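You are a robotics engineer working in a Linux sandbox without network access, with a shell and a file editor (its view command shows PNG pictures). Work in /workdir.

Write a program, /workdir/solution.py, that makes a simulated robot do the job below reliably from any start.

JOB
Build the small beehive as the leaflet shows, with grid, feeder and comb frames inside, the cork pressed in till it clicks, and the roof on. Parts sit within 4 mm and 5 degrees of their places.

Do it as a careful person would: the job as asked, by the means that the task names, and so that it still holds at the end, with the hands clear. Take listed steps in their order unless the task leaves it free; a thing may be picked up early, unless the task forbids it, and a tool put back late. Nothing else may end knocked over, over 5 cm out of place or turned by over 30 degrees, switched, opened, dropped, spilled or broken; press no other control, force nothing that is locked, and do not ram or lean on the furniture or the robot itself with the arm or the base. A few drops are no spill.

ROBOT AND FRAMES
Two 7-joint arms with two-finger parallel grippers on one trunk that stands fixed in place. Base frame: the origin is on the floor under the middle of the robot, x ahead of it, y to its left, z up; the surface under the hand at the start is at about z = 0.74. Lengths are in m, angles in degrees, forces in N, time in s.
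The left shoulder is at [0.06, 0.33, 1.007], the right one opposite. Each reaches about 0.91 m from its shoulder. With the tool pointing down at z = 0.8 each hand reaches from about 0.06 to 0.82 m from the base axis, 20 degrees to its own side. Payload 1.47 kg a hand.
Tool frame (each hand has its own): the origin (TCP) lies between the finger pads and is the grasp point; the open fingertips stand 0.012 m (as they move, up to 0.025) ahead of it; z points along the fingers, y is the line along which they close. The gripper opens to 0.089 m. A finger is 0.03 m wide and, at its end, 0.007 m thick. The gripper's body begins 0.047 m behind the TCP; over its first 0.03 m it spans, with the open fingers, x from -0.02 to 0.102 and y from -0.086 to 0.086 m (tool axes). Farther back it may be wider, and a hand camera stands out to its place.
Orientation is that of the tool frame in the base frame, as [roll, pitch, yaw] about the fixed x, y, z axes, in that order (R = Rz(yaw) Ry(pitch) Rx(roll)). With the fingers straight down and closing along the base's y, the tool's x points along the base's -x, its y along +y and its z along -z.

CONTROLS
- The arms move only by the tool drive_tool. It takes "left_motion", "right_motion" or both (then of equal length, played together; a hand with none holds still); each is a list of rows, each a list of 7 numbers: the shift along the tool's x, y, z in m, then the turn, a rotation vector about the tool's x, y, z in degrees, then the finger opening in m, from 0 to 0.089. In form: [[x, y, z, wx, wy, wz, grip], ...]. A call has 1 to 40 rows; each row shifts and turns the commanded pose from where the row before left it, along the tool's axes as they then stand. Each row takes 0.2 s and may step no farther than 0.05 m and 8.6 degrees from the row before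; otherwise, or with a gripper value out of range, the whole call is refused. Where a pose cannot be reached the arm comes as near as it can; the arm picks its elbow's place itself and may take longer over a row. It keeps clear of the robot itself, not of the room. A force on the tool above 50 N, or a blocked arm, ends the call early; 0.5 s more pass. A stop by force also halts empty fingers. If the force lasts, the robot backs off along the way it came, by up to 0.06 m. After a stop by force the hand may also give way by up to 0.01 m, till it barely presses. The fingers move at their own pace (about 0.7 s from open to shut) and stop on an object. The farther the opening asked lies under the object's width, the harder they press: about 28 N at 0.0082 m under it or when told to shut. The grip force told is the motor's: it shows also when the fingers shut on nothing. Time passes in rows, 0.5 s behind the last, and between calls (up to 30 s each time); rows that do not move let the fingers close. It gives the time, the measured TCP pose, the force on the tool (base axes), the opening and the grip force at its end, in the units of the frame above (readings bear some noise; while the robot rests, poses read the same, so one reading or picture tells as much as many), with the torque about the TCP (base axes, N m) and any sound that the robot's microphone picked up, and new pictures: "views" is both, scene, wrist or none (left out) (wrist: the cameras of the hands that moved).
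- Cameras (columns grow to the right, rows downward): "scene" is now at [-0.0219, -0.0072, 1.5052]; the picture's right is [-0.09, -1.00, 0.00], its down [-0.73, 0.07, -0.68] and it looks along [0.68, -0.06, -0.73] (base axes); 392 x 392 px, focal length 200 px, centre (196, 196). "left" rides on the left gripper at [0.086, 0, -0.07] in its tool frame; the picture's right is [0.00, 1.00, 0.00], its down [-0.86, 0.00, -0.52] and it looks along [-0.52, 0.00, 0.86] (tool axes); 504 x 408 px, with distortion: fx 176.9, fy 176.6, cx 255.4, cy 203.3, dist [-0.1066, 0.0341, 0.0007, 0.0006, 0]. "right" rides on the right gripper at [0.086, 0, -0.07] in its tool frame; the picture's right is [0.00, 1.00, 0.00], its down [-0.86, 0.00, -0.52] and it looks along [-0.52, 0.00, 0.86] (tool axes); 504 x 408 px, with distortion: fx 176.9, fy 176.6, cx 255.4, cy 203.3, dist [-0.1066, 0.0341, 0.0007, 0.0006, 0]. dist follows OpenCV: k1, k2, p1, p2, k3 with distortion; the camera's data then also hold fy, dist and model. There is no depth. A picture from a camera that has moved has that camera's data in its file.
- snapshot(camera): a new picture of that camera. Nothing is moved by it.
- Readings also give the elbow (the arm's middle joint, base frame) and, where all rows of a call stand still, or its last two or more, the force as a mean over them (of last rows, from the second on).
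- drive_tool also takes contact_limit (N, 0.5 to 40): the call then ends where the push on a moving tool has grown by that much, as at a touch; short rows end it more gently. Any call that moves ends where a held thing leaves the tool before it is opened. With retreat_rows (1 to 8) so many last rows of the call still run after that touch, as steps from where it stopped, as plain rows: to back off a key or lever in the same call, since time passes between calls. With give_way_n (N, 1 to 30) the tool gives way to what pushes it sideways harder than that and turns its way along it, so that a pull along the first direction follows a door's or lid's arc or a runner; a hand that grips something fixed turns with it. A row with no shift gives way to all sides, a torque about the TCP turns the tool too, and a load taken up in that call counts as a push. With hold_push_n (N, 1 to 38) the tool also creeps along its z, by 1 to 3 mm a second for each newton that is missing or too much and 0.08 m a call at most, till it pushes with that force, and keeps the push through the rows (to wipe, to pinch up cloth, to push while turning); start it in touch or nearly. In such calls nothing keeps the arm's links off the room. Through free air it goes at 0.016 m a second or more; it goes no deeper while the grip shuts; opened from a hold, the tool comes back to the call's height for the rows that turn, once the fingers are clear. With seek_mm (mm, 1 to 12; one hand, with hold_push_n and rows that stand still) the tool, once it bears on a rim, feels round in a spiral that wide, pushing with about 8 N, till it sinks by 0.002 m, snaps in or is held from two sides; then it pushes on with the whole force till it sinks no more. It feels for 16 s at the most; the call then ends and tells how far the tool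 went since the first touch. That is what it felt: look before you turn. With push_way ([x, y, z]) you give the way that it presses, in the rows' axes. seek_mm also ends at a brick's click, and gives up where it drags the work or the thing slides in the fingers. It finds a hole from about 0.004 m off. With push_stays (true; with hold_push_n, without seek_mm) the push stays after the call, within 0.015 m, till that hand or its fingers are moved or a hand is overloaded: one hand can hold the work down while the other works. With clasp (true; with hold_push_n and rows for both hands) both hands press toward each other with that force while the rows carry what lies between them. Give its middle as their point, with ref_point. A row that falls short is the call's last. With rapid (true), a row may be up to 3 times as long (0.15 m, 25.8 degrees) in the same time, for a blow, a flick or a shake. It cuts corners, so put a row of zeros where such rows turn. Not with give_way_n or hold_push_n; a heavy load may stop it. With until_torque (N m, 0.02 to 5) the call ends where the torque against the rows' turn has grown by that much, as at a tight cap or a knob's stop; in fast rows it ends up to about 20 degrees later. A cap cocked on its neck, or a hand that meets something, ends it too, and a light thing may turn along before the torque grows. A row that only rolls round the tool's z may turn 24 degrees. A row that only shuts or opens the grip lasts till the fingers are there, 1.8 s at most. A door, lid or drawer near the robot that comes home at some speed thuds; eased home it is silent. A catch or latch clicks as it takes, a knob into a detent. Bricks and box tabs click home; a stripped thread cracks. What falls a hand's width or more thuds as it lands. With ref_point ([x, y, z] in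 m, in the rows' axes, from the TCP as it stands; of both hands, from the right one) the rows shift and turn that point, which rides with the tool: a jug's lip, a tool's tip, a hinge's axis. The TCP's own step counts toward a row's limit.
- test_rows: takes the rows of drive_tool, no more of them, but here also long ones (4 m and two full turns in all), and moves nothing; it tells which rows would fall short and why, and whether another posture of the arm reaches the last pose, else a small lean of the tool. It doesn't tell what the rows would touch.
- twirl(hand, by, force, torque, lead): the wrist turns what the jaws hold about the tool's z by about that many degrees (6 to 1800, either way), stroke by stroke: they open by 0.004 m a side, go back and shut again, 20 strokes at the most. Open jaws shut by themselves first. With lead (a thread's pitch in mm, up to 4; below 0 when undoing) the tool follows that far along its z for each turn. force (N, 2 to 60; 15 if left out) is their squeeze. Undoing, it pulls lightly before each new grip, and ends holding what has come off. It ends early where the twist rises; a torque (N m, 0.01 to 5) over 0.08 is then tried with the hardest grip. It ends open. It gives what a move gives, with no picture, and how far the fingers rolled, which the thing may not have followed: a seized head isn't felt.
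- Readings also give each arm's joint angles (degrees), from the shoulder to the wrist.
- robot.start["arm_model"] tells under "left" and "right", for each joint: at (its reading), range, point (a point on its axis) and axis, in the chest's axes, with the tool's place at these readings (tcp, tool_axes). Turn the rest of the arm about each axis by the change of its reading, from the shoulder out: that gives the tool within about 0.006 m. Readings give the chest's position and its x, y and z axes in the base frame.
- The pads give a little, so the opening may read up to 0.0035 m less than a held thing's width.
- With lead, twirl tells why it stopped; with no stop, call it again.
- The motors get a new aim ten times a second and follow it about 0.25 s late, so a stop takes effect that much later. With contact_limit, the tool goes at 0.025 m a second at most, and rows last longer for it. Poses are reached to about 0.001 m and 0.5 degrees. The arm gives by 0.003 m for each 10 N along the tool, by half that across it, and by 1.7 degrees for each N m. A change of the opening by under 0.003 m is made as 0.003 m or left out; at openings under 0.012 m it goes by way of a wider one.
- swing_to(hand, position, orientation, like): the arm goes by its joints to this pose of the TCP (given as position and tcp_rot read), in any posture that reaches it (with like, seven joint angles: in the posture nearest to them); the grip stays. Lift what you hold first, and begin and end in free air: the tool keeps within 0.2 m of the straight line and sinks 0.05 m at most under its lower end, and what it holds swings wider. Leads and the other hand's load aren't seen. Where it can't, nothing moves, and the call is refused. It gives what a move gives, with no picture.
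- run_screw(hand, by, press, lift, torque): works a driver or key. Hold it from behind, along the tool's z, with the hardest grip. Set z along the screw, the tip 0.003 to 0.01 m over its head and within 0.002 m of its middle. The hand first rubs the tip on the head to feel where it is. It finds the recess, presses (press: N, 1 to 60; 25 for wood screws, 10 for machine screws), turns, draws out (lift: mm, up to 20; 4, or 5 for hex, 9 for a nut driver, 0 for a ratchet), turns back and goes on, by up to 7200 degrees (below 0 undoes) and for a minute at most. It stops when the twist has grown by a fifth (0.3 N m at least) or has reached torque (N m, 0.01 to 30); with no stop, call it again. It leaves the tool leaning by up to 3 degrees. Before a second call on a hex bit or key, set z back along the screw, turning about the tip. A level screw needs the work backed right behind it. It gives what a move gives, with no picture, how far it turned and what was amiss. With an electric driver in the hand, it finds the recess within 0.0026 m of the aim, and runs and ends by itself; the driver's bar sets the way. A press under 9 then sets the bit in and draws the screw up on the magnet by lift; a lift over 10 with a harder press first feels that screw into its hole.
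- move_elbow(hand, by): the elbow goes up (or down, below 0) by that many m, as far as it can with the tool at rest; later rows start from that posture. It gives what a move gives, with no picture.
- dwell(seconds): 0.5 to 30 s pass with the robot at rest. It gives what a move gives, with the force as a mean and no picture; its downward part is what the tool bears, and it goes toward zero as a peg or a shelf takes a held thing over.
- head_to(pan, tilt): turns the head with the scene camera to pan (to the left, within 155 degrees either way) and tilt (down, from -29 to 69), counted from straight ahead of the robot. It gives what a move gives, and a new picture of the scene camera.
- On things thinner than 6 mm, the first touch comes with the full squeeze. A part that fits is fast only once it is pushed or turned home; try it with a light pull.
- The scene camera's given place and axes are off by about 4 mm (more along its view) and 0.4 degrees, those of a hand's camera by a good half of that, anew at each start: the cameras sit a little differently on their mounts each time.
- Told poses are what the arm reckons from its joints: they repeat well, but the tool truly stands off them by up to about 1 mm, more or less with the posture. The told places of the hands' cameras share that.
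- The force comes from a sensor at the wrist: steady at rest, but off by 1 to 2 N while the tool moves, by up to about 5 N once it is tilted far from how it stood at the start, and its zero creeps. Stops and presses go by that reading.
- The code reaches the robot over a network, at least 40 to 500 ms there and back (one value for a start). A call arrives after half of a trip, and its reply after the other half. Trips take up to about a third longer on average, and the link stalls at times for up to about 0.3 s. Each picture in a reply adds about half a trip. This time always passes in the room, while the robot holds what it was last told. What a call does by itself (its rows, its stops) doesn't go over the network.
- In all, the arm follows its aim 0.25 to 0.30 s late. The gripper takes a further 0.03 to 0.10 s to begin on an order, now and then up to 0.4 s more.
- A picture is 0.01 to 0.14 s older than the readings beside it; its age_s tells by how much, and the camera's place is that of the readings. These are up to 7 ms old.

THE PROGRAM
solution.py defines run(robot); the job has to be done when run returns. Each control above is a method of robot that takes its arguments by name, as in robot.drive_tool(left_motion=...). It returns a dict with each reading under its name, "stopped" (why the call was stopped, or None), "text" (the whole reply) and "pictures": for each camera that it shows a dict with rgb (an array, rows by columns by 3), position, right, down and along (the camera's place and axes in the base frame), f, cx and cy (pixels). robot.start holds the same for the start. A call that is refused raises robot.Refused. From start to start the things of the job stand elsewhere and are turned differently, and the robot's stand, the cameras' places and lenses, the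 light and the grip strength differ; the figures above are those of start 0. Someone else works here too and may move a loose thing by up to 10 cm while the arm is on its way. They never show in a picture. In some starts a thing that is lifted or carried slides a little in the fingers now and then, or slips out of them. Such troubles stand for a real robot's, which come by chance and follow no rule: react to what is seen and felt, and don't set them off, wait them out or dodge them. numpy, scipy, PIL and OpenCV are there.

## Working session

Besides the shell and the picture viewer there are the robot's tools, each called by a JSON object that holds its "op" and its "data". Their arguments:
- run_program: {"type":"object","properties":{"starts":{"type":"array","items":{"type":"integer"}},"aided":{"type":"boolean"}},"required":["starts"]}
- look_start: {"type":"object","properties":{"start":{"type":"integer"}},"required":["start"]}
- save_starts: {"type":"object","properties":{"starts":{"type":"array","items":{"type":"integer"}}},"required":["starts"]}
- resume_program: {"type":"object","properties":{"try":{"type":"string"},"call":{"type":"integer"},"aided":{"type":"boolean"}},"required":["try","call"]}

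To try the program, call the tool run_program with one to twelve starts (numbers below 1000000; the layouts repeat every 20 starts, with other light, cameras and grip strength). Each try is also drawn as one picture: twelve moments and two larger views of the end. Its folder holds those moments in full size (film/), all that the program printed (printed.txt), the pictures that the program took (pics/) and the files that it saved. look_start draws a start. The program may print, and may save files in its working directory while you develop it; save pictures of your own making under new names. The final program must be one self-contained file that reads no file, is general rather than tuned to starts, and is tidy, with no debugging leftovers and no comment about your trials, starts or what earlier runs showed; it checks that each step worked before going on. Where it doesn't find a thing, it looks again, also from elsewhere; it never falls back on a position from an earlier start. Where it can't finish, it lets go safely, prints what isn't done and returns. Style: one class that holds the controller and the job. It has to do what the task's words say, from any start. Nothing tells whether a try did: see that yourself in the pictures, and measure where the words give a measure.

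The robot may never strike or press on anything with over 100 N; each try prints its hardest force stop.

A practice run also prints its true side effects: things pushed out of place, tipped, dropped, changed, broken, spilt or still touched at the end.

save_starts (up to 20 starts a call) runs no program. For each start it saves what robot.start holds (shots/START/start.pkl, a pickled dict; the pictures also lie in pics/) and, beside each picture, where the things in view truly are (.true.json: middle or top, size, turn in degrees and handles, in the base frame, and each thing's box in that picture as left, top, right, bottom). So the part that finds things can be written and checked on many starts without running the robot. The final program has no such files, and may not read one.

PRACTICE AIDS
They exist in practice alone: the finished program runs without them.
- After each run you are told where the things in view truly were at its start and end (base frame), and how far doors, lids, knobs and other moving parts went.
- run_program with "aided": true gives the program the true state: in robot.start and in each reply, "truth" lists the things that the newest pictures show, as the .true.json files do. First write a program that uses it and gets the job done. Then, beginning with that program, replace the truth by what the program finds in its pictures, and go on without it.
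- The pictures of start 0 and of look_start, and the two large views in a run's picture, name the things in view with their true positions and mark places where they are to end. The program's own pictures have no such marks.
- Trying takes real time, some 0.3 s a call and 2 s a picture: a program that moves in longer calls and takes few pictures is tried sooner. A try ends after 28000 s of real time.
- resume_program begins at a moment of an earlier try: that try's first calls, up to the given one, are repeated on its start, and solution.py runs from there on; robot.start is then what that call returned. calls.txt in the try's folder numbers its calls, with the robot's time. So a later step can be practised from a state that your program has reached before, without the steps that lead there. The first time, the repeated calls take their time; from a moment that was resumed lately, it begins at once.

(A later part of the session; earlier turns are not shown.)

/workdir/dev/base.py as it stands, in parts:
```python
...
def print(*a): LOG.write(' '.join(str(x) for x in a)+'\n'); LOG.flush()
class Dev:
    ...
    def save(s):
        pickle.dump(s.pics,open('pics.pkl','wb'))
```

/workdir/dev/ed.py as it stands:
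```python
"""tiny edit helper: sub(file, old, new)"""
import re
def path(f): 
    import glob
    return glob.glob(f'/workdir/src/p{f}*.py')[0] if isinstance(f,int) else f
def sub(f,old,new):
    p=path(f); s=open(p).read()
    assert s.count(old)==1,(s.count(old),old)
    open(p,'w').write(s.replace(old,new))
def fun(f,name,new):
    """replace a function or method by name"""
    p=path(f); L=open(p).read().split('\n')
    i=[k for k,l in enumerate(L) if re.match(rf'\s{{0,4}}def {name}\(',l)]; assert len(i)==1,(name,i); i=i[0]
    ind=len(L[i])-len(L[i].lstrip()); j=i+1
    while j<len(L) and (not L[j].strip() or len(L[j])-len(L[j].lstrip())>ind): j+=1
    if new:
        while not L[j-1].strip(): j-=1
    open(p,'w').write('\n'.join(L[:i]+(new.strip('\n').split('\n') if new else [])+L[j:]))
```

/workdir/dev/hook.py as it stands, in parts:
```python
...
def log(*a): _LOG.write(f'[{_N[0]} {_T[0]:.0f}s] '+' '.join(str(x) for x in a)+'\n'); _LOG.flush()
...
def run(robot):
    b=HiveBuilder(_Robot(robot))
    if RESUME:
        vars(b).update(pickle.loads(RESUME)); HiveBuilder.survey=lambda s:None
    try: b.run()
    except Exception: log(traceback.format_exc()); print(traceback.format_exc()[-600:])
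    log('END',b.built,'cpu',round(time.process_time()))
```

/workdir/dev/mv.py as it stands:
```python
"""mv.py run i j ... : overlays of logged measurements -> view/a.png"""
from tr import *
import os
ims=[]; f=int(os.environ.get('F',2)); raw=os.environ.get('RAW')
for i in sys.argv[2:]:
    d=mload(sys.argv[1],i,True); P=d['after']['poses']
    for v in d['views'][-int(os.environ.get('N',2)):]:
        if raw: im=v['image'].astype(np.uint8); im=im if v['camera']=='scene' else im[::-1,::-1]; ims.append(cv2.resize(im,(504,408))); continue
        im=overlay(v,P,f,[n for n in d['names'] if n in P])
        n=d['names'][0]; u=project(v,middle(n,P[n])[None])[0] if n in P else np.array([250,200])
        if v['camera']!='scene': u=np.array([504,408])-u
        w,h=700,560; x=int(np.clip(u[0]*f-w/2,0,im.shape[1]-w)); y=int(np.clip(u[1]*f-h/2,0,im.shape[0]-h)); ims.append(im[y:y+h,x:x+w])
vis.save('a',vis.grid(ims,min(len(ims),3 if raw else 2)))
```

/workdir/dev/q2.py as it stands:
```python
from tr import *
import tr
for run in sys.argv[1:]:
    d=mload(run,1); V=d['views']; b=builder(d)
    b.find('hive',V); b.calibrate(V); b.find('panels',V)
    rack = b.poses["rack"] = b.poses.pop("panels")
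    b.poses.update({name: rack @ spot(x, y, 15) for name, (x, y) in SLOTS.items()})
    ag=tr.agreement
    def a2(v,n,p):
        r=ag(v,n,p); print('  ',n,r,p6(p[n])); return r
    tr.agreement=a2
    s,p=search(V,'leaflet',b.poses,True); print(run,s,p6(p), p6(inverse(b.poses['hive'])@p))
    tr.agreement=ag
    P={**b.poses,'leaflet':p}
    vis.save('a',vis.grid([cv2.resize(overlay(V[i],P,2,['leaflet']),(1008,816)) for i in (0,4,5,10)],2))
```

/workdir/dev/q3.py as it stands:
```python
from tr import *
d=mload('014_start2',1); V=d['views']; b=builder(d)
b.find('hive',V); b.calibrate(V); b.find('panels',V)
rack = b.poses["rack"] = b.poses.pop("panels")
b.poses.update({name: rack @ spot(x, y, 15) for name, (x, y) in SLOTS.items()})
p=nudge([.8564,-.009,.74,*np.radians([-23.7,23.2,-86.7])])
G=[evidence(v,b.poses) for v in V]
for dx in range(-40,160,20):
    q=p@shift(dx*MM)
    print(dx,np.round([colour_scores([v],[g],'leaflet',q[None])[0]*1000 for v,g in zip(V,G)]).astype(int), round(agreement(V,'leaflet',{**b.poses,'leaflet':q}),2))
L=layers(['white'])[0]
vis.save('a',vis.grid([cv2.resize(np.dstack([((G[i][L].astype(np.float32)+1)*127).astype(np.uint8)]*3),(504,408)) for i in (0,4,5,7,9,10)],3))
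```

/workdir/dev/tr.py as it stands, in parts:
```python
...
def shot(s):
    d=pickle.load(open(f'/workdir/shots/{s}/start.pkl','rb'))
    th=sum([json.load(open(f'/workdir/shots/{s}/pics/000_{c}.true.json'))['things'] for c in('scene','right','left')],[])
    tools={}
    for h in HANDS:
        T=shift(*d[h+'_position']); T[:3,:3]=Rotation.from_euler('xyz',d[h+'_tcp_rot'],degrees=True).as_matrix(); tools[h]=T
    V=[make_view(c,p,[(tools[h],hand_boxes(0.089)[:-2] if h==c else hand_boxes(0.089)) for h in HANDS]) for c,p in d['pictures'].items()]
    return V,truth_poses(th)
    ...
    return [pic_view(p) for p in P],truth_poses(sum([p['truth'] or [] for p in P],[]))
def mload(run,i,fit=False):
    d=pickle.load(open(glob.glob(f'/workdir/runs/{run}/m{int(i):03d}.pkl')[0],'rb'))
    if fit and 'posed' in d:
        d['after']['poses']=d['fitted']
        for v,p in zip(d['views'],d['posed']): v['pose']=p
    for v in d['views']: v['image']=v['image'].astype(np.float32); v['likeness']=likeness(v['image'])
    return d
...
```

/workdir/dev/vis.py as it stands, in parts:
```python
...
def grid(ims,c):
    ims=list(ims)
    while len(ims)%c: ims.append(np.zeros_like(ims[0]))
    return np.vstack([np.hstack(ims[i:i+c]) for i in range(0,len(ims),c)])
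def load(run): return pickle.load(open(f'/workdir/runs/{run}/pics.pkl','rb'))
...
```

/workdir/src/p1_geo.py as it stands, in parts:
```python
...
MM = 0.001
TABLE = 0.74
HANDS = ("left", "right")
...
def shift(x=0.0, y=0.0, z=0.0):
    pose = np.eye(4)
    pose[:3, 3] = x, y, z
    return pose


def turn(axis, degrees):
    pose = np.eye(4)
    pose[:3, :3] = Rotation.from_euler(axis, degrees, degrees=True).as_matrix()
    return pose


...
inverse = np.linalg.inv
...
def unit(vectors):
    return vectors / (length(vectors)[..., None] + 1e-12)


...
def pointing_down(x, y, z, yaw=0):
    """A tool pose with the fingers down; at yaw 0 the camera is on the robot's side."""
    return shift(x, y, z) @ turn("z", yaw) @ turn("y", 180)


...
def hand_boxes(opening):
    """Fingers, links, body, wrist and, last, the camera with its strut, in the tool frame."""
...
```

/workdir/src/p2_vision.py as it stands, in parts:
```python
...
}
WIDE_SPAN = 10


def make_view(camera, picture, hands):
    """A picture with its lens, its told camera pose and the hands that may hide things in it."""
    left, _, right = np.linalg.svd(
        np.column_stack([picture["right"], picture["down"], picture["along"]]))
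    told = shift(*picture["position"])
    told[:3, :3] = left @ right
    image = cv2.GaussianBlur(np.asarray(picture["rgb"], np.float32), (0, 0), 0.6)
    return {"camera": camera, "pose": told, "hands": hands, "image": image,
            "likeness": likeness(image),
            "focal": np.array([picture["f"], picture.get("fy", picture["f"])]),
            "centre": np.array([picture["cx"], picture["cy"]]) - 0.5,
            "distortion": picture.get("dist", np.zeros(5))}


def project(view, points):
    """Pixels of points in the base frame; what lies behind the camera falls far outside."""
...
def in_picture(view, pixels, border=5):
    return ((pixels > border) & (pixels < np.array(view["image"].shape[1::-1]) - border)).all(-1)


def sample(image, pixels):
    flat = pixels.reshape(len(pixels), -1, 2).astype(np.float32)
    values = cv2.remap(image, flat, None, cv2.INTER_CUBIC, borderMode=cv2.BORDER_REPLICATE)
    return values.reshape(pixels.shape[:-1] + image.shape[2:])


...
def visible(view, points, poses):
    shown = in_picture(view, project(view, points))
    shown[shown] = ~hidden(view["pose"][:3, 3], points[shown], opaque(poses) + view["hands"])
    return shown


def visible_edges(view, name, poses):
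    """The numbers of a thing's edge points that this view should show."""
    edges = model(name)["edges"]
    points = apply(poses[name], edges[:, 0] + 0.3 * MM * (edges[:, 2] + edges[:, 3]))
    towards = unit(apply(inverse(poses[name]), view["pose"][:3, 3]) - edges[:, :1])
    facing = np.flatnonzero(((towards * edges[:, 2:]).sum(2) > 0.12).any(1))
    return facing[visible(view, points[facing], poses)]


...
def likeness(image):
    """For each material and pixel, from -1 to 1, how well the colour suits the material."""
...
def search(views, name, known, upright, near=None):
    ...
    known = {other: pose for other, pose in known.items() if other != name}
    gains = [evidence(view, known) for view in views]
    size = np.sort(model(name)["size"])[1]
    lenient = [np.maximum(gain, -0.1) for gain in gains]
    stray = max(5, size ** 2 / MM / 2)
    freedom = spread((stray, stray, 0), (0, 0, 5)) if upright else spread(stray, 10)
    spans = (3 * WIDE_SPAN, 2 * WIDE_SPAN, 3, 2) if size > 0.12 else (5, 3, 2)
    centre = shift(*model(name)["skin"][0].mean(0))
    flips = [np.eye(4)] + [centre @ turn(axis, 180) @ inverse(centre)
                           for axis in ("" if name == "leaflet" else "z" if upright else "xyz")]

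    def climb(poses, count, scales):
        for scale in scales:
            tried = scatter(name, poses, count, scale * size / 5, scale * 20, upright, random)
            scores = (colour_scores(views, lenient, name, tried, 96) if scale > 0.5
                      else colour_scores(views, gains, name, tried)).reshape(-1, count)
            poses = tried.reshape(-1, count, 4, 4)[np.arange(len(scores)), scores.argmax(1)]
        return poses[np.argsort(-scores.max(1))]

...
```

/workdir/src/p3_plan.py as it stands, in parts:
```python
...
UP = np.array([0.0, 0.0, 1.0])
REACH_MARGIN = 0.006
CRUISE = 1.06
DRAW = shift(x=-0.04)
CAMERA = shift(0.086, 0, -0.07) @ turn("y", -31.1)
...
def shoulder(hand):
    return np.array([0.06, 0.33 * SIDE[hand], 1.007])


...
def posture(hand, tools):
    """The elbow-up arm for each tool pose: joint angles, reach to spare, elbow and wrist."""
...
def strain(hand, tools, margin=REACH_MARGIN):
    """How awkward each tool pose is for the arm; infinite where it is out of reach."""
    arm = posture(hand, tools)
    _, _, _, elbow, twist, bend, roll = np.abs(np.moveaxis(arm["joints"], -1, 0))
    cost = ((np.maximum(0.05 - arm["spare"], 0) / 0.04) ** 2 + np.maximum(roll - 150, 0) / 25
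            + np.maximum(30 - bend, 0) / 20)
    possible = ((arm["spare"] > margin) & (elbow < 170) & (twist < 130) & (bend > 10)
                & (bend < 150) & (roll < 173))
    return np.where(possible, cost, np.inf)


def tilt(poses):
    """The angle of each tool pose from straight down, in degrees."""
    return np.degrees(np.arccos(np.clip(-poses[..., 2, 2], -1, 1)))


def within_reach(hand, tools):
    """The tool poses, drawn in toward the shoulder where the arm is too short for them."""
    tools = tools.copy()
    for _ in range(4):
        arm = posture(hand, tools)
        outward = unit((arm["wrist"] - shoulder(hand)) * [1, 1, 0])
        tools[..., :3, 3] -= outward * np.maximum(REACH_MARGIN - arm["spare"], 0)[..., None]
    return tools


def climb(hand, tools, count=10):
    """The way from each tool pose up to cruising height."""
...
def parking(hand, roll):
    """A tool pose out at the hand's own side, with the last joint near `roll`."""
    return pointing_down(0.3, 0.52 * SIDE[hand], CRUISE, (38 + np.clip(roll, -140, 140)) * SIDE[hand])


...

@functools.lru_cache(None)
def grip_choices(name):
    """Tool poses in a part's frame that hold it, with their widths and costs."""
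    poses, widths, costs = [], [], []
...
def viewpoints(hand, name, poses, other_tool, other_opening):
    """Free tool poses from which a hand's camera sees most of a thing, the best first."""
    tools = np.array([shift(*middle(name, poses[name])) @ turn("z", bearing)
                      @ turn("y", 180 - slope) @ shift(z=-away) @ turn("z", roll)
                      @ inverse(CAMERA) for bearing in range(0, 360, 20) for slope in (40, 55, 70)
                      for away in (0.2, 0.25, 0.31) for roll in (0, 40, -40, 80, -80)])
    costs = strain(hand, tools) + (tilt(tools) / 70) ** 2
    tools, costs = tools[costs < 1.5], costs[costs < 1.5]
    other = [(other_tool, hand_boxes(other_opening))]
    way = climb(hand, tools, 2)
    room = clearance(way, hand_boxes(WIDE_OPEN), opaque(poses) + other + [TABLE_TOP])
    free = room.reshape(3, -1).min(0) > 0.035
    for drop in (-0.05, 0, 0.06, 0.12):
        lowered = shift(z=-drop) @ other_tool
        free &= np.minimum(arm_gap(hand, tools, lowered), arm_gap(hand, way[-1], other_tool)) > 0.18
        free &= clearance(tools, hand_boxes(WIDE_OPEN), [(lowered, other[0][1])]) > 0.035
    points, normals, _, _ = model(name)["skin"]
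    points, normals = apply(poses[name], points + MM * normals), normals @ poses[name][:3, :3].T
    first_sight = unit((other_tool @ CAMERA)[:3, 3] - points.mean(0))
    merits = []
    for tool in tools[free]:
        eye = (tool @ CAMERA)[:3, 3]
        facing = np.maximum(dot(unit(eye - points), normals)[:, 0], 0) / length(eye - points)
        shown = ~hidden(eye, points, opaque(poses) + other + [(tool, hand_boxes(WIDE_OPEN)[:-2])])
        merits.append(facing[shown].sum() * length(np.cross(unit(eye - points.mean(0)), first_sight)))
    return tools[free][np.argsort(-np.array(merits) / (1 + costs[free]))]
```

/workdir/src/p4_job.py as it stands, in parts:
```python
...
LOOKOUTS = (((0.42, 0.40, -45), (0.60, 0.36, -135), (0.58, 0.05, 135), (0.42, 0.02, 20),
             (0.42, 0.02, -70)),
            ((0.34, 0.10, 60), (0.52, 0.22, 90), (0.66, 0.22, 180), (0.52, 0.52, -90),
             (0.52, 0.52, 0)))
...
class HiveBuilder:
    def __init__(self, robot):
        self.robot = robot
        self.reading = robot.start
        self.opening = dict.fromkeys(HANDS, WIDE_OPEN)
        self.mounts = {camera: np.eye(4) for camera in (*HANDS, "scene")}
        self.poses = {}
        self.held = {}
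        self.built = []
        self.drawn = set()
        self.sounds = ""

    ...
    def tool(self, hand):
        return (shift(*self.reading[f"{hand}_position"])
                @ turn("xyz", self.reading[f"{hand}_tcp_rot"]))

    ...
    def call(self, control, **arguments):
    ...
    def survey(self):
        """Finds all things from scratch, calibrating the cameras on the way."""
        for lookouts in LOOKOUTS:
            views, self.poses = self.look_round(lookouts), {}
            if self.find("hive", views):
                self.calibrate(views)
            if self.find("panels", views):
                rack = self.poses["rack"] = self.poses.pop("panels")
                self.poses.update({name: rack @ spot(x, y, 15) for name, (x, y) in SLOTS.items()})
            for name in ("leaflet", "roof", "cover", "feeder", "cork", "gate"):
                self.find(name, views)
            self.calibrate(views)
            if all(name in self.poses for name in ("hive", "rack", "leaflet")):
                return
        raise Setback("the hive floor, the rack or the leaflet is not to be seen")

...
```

View /workdir/view/a.png

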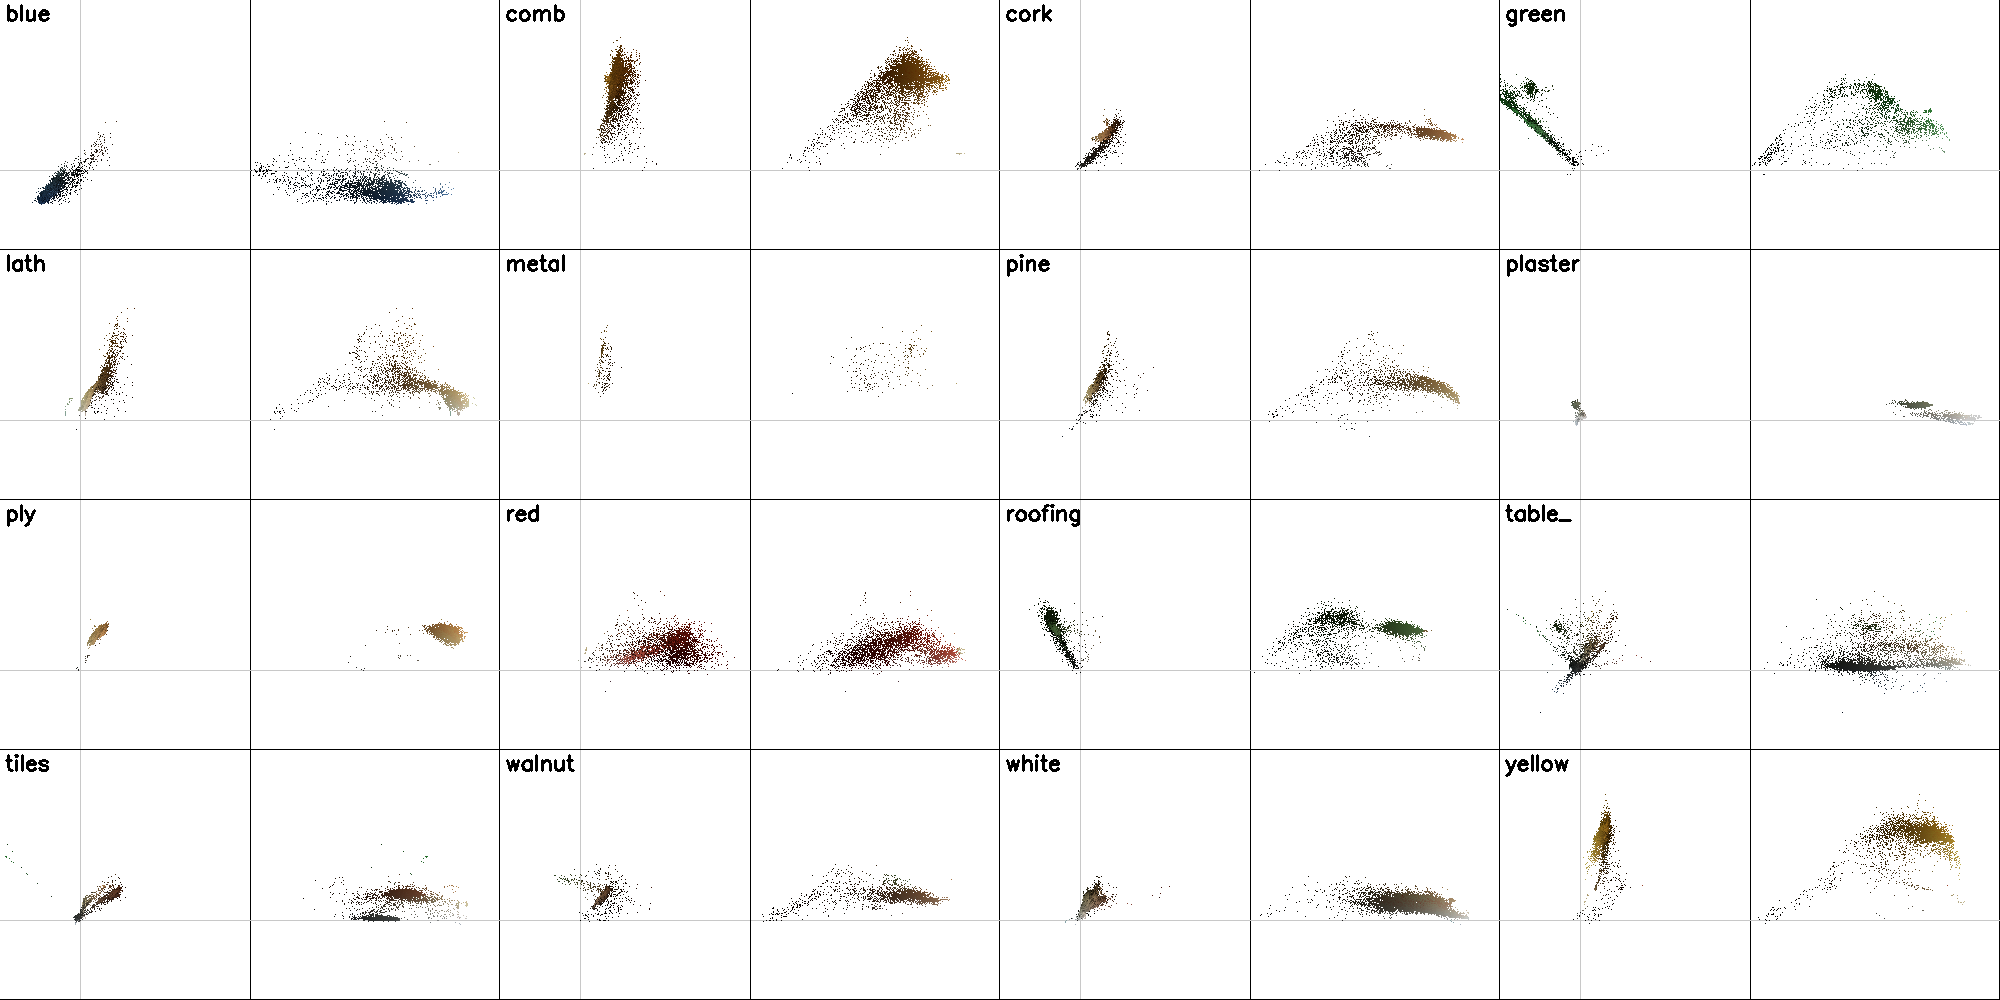

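```bash
cd /workdir/dev && export OMP_NUM_THREADS=1 OPENBLAS_NUM_THREADS=1 && PYTHONPATH=. python3 - <<'E'
from ed import *
import re
p=path(2); s=open(p).read()
new={"blue": "((-0.38, -0.26, 4.5), (0.12, 0.12, 0.5))",
"comb": "((0.44, 1.08, 4.75), (0.1, 0.25, 0.35))",
"cork": "((0.33, 0.45, 5.05), (0.07, 0.08, 0.45))",
"green": "((-0.65, 0.62, 4.7), (0.2, 0.2, 0.55))",
"lath": "((0.11, 0.3, 5.3), (0.08, 0.12, 0.35))",
"pine": "((0.18, 0.42, 5.1), (0.08, 0.12, 0.4))",
"ply": "((0.24, 0.47, 5.3), (0.06, 0.07, 0.22))",
"roofing": "((-0.31, 0.53, 4.4), (0.08, 0.11, 0.5))",
"walnut": "((0.3, 0.3, 4.6), (0.06, 0.08, 0.42))",
"white": "((0.06, 0.15, 5.1), (0.07, 0.09, 0.35))",
"yellow": "((0.26, 1.02, 5.1), (0.09, 0.2, 0.35))",
"table": "((-0.04, 0.03, 4.2), (0.035, 0.03, 0.32))",
"plaster": "((-0.04, 0.2, 4.75), (0.03, 0.035, 0.3))"}
for k,v in new.items():
    s,n=re.subn(rf'    "{k}": \(\(.*\)\),',f'    "{k}": {v},',s); assert n==1
open(p,'w').write(s)
sub(2,'def make_view(camera, picture, hands):','def make_view(camera, picture, hands, gains=1):')
sub(2,'np.asarray(picture["rgb"], np.float32), (0, 0), 0.6)','np.float32(picture["rgb"] * gains), (0, 0), 0.6)')
sub(2,'''def visible_edges(view''','''def white_balance(view):
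    """The gains that give the table, which fills most of the view ahead, its usual grey."""
    points = np.stack(np.meshgrid(np.arange(0.42, 0.8, 0.01), np.arange(-0.6, 0.6, 0.01), [TABLE]),
                      axis=-1).reshape(-1, 3)
    logs = np.log(TABLE_GREY / np.maximum(sample(view["image"], project(view, points)), 1))
    shown, gains = visible(view, points, {}), np.zeros(3)
    for width in (0.5, 0.3, 0.2, 0.2):
        off = (logs - gains) / width
        weights = shown * np.exp(-(off.mean(1) ** 2 + 25 * off.var(1)) / 2)
        gains = weights @ logs / (weights.sum() + 1)
    return np.exp(gains - 0.4 * gains.mean())


def visible_edges(view''')
sub(2,'WIDE_SPAN = 10','TABLE_GREY = np.array([53.1, 55.7, 53.9])\nWIDE_SPAN = 10')
fun(4,'look','''
    def view(self, camera):
        """The newest picture of a camera, corrected for its colour cast and its mount."""
        hands = [(self.tool(hand), hand_boxes(self.width(hand))[:-2 if hand == camera else None])
                 for hand in HANDS]
        view = make_view(camera, self.reading["pictures"][camera], hands, self.gains.get(camera, 1))
        return {**view, "pose": view["pose"] @ self.mounts[camera]}

    def look(self, *cameras):
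        views = []
        for camera in cameras:
            self.call("snapshot", camera=camera)
            views.append(self.view(camera))
        return views
''')
sub(4,'''        self.poses = {}
        self.held''','''        self.gains = {}
        self.poses = {}
        self.held''')
sub(4,'''calibrating the cameras on the way."""
''','''calibrating the cameras on the way."""
        self.gains = {camera: white_balance(self.view(camera)) for camera in self.mounts}
''')
sub('tr.py','''    for v in d['views']: v['image']=v['image'].astype(np.float32); v['likeness']=likeness(v['image'])''','''    G={} if 'gains' in d['before'] else old_gains(int(run.split('start')[1]))
    for v in d['views']: v['image']=np.float32(v['image']*G.get(v['camera'],1)); v['likeness']=likeness(v['image'])''')
sub('tr.py','def mload(','''@functools.lru_cache(None)
def old_gains(s): return {v['camera']:white_balance(v) for v in shot(s)[0]}
def mload(''')
E
python3 q3.py;  time python3 q2.py 014_start2 014_start1 014_start4 014_start8
```

```text
-40 [49 -4  0 -6  3 24  8  0  1 11 19] 0.53
-20 [51 -5  2 -6  3 17 11 -2  0 19 15] 0.58
0 [68 -3  6 -6  2 15 14  1  4 21 17] 0.7
20 [81  0  8 -6  5 19 17  6  8 23 19] 0.57
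40 [75 -1  7 -1  9 22 11  4  4 24 19] 0.6
60 [75 -1  5  0  2 20 14 -3  1 17 11] 0.58
80 [85 -2  6  3  2 32 18  0  0 22  9] 0.61
100 [90 -1  6  2  1 22 14  7  4 13 24] 0.71
120 [96 -1  7  0 13 26 18  9  6 26 20] 0.62
140 [76  0  6  0  3 16 16  7  6 19 18] 0.61
   leaflet 0.9785522788203753 [ 858.4 -114.5  740.   -23.7   23.2  -86.6]
014_start2 0.9785522788203753 [ 858.4 -114.5  740.   -23.7   23.2  -86.6] [ 28.6 130.2   0.  -30.   -1.2   4.5]
   leaflet 0.9798136645962733 [712.8 -87.6 740.  -23.8  23.  -85.7]
014_start1 0.9798136645962733 [712.8 -87.6 740.  -23.8  23.  -85.7] [-69.5 158.    0.  -29.8  -4.7  17.6]
   leaflet 0.9848484848484849 [838.3 -98.7 740.  -23.4  23.8 -88.6]
014_start4 0.9848484848484849 [838.3 -98.7 740.  -23.4  23.8 -88.6] [252.8  -7.    0.  -24.   22.6 -84.5]
   leaflet 0.9755102040816327 [812.4 -65.8 740.  -23.7  23.2 -86.5]
014_start8 0.9755102040816327 [812.4 -65.8 740.  -23.7  23.2 -86.5] [  43.9 -202.4    0.    -4.8  -43.4  162. ]
real	1m5.155s
user	1m4.247s
sys	0m1.628s
```

```bash
cd /workdir/dev && export OMP_NUM_THREADS=1 OPENBLAS_NUM_THREADS=1 && PYTHONPATH=. python3 - <<'E'
from ed import *
sub(2,'''    flips = [np.eye(4)] + [centre @ turn(axis, 180) @ inverse(centre)
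                           for axis in ("" if name == "leaflet" else "z" if upright else "xyz")]
''','''    flips = [np.eye(4)] + ([shift(x=-0.1), shift(x=0.1)] if name == "leaflet" else [
        centre @ turn(axis, 180) @ inverse(centre) for axis in ("z" if upright else "xyz")])
''')
E
grep -n "SETBACK\|find.*frame 3\|STEP" ../runs/014_start8/log.txt | tail -12; n=$(grep -n "left the fingers" ../runs/014_start8/log.txt | head -1 | cut -d: -f1); sed -n "$((n-10)),$((n+2))p" ../runs/014_start8/log.txt | cut -c1-260
```

```text
64:[58 156s] STEP blue wall cpu 25
99:[88 222s] STEP white wall 1 cpu 27
136:[119 291s] STEP white wall 2 cpu 29
172:[149 355s] STEP grid cpu 31
208:[179 417s] STEP feeder cpu 33
244:[209 479s] STEP frame 1 cpu 35
282:[239 549s] STEP frame 2 cpu 38
319:[269 612s] STEP frame 3 cpu 41
337:[282 639s] SETBACK the frame 3 has left the fingers
362:[311 704s]  find m44 frame 3 False  
384:[337 769s]  find m45 frame 3 False  
385:[337 769s] SETBACK the hive or the frame 3 is not to be seen
[276 628s]    . drive r 7  [0.4182, 0.2398, 0.8842] F [0.3, 0.0, 0.4] M [0.0, 0.05, 0.01] w 0.0259
[277 628s]  m43 r | frame 3 0.96 (-0.2 -0.5 0.0 0.0 0.0 -0.0) 
[278 632s]    . drive r 3 {'contact_limit': 6} [0.4175, 0.24, 0.8334] F [0.2, -0.2, 0.3] M [0.02, 0.04, 0.0] w 0.0259
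[279 633s]    . drive r 1  [0.4173, 0.2398, 0.8334] F [0.2, -0.1, 0.6] M [0.02, 0.05, 0.01] w 0.0157
[279 633s]  took frame 3 w 0.0157 force 28.1
[280 634s]    . drive r 1 {'contact_limit': 15} [0.4173, 0.2397, 0.8489] F [0.6, -0.4, -0.1] M [0.05, 0.08, 0.0] w 0.0157
[281 637s]    . drive r 10  [0.4036, 0.2167, 1.0593] F [0.4, 0.0, 0.2] M [-0.03, 0.07, 0.0] w 0.0157
[281 637s]  plan frame 3 0.4 right w16 lean0 (-0.0 0.0 79.0 0.0 180.0 0.0)
[282 639s]    . swing r 0  [0.6182, -0.0822, 1.0633] F [0.2, 0.1, 2.1] M [0.01, 0.02, 0.02] w 0.0
[282 639s]   ! heard: thud / stopped (right hand): the held thing left the tool; the commanded pose is now the measured one ['heard']
[282 639s] SETBACK the frame 3 has left the fingers
[283 641s]    . drive r 1  [0.6205, -0.0857, 1.0626] F [0.6, -0.2, 0.5] M [0.03, 0.09, 0.0] w 0.008
[284 642s]    . drive r 1  [0.6205, -0.0858, 1.0627] F [0.7, -0.3, 0.4] M [0.04, 0.1, -0.01] w 0.089
```

```bash
cd /workdir/dev && export OMP_NUM_THREADS=1 OPENBLAS_NUM_THREADS=1 && cat > cr.py <<'E'
"""cr.py run i x y z [half]: crops of all views about a point"""
from tr import *
d=mload(sys.argv[1],sys.argv[2]); p=np.array(list(map(float,sys.argv[3:6]))); h=int(sys.argv[6]) if len(sys.argv)>6 else 70
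ims=[]
for v in d['views']:
    u=project(v,p[None])[0]
    if not in_picture(v,u): continue
    im=cv2.getRectSubPix(np.clip(v['image'],0,255).astype(np.uint8),(2*h,2*h),tuple(u.tolist()))
    ims.append(cv2.resize(im if v['camera']=='scene' else im[::-1,::-1],(300,300),interpolation=cv2.INTER_CUBIC))
vis.save('a',vis.grid(ims,min(4,len(ims))))
E
python3 cr.py 014_start8 44 .597 .109 .773
```

```text
(no output)
```

View /workdir/view/a.png

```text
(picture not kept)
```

```bash
cd /workdir/dev && export OMP_NUM_THREADS=1 OPENBLAS_NUM_THREADS=1 && cat > q7.py <<'E'
from tr import *
for run in ['014_start1','014_start4','014_start8','011_start6']:
    R=[]
    for f in sorted(glob.glob(f'../runs/{run}/m*.pkl')):
        r=pickle.load(open(f,'rb'))['reading']
        for h in HANDS: R.append((r[h+'_elbow'][0],h,f[-7:-4],r[h+'_elbow'],r[h+'_joint angles'],r[h+'_position']))
    R.sort(); seen=set()
    for x in R:
        if x[0] not in seen and len(seen)<3: seen.add(x[0]); print(run,x[1:])
for h in HANDS: print(posture(h,parking(h,0)))
for L in LOOKOUTS:
    for x,y,yaw in L: p=posture('left',pointing_down(x,y,1.0,yaw)); print(p['elbow'].round(2),p['joints'].round())
E
python3 q7.py
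```

```text
014_start1 ('right', '059', [-0.046, -0.3671, 1.2819], [18.4, -32.4, -2.0, 157.5, 6.1, 59.0, -124.5], [0.3133, -0.2323, 0.8985])
014_start1 ('right', '007', [-0.0431, -0.269, 1.2789], [-32.5, -33.9, -4.4, 132.1, -2.3, 81.9, -174.0], [0.3001, -0.5201, 1.0599])
014_start1 ('left', '042', [-0.0419, 0.3411, 1.287], [6.3, -30.3, 0.6, 147.0, 0.1, 63.4, 95.1], [0.3713, 0.2925, 0.9544])
014_start4 ('right', '020', [-0.114, -0.4892, 1.189], [44.2, -62.3, 8.0, 168.8, -22.0, 30.1, -86.9], [0.3017, -0.088, 1.0449])
014_start4 ('left', '013', [-0.0409, 0.2631, 1.279], [-34.9, -34.1, -2.6, 132.3, -1.4, 81.7, -146.2], [0.2998, 0.5199, 1.06])
014_start4 ('right', '051', [-0.0382, -0.259, 1.2789], [-36.6, -34.0, -1.5, 132.2, -0.6, 81.6, -39.5], [0.3, -0.5205, 1.0606])
014_start8 ('right', '009', [-0.0909, -0.4321, 1.2421], [34.2, -47.9, 0.8, 155.2, -30.5, 43.1, -127.9], [0.3888, -0.1714, 1.0529])
014_start8 ('left', '032', [-0.0392, 0.262, 1.2791], [-35.5, -33.9, -2.2, 132.2, -1.1, 81.7, -154.8], [0.3, 0.5203, 1.0602])
014_start8 ('left', '027', [-0.0382, 0.26, 1.2788], [-36.2, -34.0, -1.6, 132.2, -0.9, 81.7, -46.2], [0.3003, 0.5197, 1.0602])
011_start6 ('right', '064', [-0.0491, -0.3411, 1.2839], [6.9, -31.7, 2.1, 141.1, 17.3, 51.0, 140.7], [0.4448, -0.227, 1.0412])
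011_start6 ('right', '062', [-0.0389, -0.2619, 1.279], [-35.5, -33.9, -2.1, 132.2, -1.1, 81.8, -157.0], [0.3, -0.5199, 1.06])
011_start6 ('left', '057', [-0.0381, 0.259, 1.2791], [-36.5, -34.1, -1.4, 132.3, -0.7, 81.7, 52.7], [0.2998, 0.5197, 1.0603])
{'joints': array([-38.36748538, -33.93408661,   0.        , 132.18288115,   0.        ,  81.75120546, 179.63251462]), 'spare': np.float64(0.2708152115062114), 'elbow': array([-0.03409509,  0.25550806,  1.2794378 ]), 'wrist': array([0.24041252, 0.47282658, 1.307     ])}
{'joints': array([-38.36748538, -33.93408661,  -0.        , 132.18288115,   0.        ,  81.75120546, 179.63251462]), 'spare': np.float64(0.2708152115062114), 'elbow': array([-0.03409509, -0.25550806,  1.2794378 ]), 'wrist': array([ 0.24041252, -0.47282658,  1.307     ])}
[0.   0.32 1.3 ] [-11. -21.   0. 132.   0.  69. 124.]
[0.18 0.34 1.28] [-3. 13. -0. 96.  0. 72. 42.]
[0.2  0.25 1.26] [ 28.  23.  -0.  81.  -0.  76. -17.]
[0.1 0.3 1.3] [  41.   -0.    0.  112.   -0.   69. -119.]
[0.1 0.3 1.3] [ 41.  -0.   0. 112.   0.  69. 151.]
[0.01 0.37 1.3 ] [ 39. -22.   0. 133.  -0.  69. -81.]
[0.11 0.32 1.3 ] [ 13.  -1.   0. 112.  -0.  68. -77.]
[0.24 0.3  1.24] [10. 28. -0. 74.  0. 78. 10.]
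[0.13 0.36 1.3 ] [-22.   4.  -0. 106.   0.  69.  68.]
[0.13 0.36 1.3 ] [-22.   4.  -0. 106.   0.  69. 158.]
```

View /workdir/runs/014_start4/film/05_369s.png

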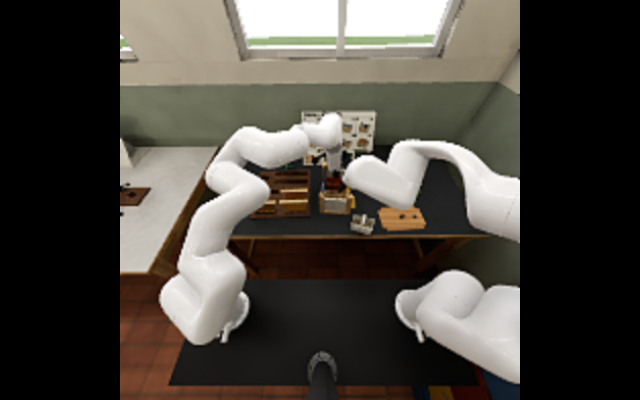

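```bash
cd /workdir/dev && export OMP_NUM_THREADS=1 OPENBLAS_NUM_THREADS=1 && PYTHONPATH=. python3 - <<'E'
from ed import *
sub(3,'''    possible = ((arm["spare"] > margin) & (elbow < 170) & (twist < 130) & (bend > 10)
                & (bend < 150) & (roll < 173))''','''    possible = ((arm["spare"] > margin) & (arm["joints"][..., 1] > -BACK_LEAN) & (elbow < 170)
                & (twist < 130) & (bend > 10) & (bend < 150) & (roll < 173))''')
sub(3,'REACH_MARGIN = 0.006\n','REACH_MARGIN = 0.006\nBACK_LEAN = 42\n')
fun(3,'within_reach','''
def within_reach(hand, tools):
    """The tool poses, drawn in where the arm is too short, or out where it would lean far back."""
    tools = tools.copy()
    for _ in range(4):
        arm = posture(hand, tools)
        outward = (np.maximum(-BACK_LEAN - arm["joints"][..., 1], 0) * 3 * MM
                   - np.maximum(REACH_MARGIN - arm["spare"], 0))
        tools[..., :3, 3] += outward[..., None] * unit((arm["wrist"] - shoulder(hand)) * [1, 1, 0])
    return tools
''')
sub(3,'''    costs = strain(hand, tools) + (tilt(tools) / 70) ** 2
    tools, costs''','''    costs = strain(hand, tools) + (tilt(tools) / 70) ** 2
    costs[posture(hand, shift(z=0.08) @ tools)["joints"][:, 1] < -BACK_LEAN] = np.inf
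    tools, costs''')
E
grep -E " m(3[89]|4[0-8]) | lower frame|seated frame|SETBACK" ../runs/014_start4/log.txt | cut -c1-190 | head -24; python3 mv.py 014_start4 40 41
```

```text
[235 483s]  lower frame 2 from (1.0 0.9 87.2 -0.0 -0.2 -0.1) to (-0.4 -0.9 -0.3 -0.0 -0.0 -0.0) F [0.7, -0.3, 1.4]
[237 483s]  seated frame 2 True (-1.2 -1.7 0.1 0.0 0.1 -0.2) truth [-0.5 -1.9  0. ] yaw -1 tilt 0
[249 508s]  m38 l | frame 1 1.00 (-0.1 0.4 0.0 0.0 0.0 -0.0) 
[252 512s]  m39 l | frame 1 0.89 (-0.0 0.1 0.0 0.0 0.0 0.0) 
[263 530s]  m40 lr | frame 1 0.53 (0.9 0.0 9.1 -0.0 -0.7 0.0) | hive 0.86 (0.4 -0.4 0.0 0.0 0.0 0.0) 
[266 539s]  lower frame 1 from (0.1 0.3 86.0 -0.0 0.0 0.1) to (1.1 0.1 9.5 0.0 -0.2 0.1) F [0.7, 0.2, 0.9]
[268 539s]  m41 lr | frame 1 0.32 (-0.8 -0.0 1.4 0.0 0.7 -0.0) | hive 0.90 (0.7 0.2 0.0 0.0 0.0 0.0) 
[268 539s]  seated frame 1 False (0.7 0.5 10.9 -0.0 0.6 0.0) truth [0.4 0.8 0. ] yaw 0 tilt 1
[272 544s]  lower frame 1 from (-0.2 -0.7 14.8 0.0 0.2 -0.1) to (0.6 -0.4 10.6 -0.0 -0.3 -0.1) F [-2.0, 0.6, 0.3]
[274 544s]  m42 lr | frame 1 0.37 (-0.5 -0.0 0.0 0.0 0.4 -0.0) | hive 0.89 (-0.1 -0.2 0.0 0.0 0.0 -0.1) 
[274 544s]  seated frame 1 False (0.2 0.9 10.6 -0.0 0.0 0.1) truth [0.3 1.8 0. ] yaw 0 tilt 1
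[278 548s]  lower frame 1 from (0.5 -0.1 17.3 -0.1 -0.3 0.0) to (-0.1 0.8 18.3 -0.1 0.0 -0.1) F [0.0, 0.5, -0.4]
[280 548s]  m43 lr | frame 1 0.40 (-0.1 -0.0 -0.9 0.0 0.1 0.0) | hive 0.84 (0.9 0.2 0.0 0.0 0.0 -0.2) 
[280 548s]  seated frame 1 False (0.4 2.0 17.4 -0.1 0.1 0.3) truth [1.4 1.8 8. ] yaw 1 tilt 1
[284 554s]  lower frame 1 from (0.8 -0.1 21.5 0.0 -0.3 0.1) to (-0.5 0.4 9.2 0.1 0.4 0.1) F [0.8, -0.1, -0.2]
[286 554s]  m44 lr | frame 1 0.35 (0.5 0.0 1.4 -0.0 -0.3 0.0) | hive 0.84 (-0.2 0.2 0.0 0.0 0.0 -0.0) 
[286 554s]  seated frame 1 False (0.5 0.8 10.6 0.1 0.1 0.2) truth [0.5 0.7 0. ] yaw 1 tilt 1
[290 558s]  lower frame 1 from (-0.3 -0.2 14.3 0.0 0.0 -0.0) to (-0.2 0.0 10.8 0.1 0.1 -0.1) F [-0.3, -0.4, -0.6]
[292 558s]  m45 lr | frame 1 0.34 (-0.0 -0.0 -0.5 0.0 0.1 0.0) | hive 0.86 (0.2 -0.2 0.0 0.0 0.0 -0.0) 
[292 558s]  seated frame 1 False (0.9 1.1 10.3 0.1 0.2 0.0) truth [1.4 1.8 0. ] yaw 0 tilt 0
[296 564s]  lower frame 1 from (-0.1 -0.4 15.9 0.0 0.2 -0.2) to (0.6 -0.6 10.9 -0.0 -0.4 -0.1) F [-2.2, 0.7, 0.6]
[298 564s]  m46 lr | frame 1 0.30 (-0.8 0.0 -0.0 0.0 0.3 0.0) | hive 0.87 (-0.2 0.1 0.0 0.0 0.0 -0.0) FAIL
[298 564s] SETBACK the frame 1 or the hive is not where it should be
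[316 604s]  find m47 hive True (586.4 -88.1 809.0 0.0 0.0 -4.8) 0.83
```

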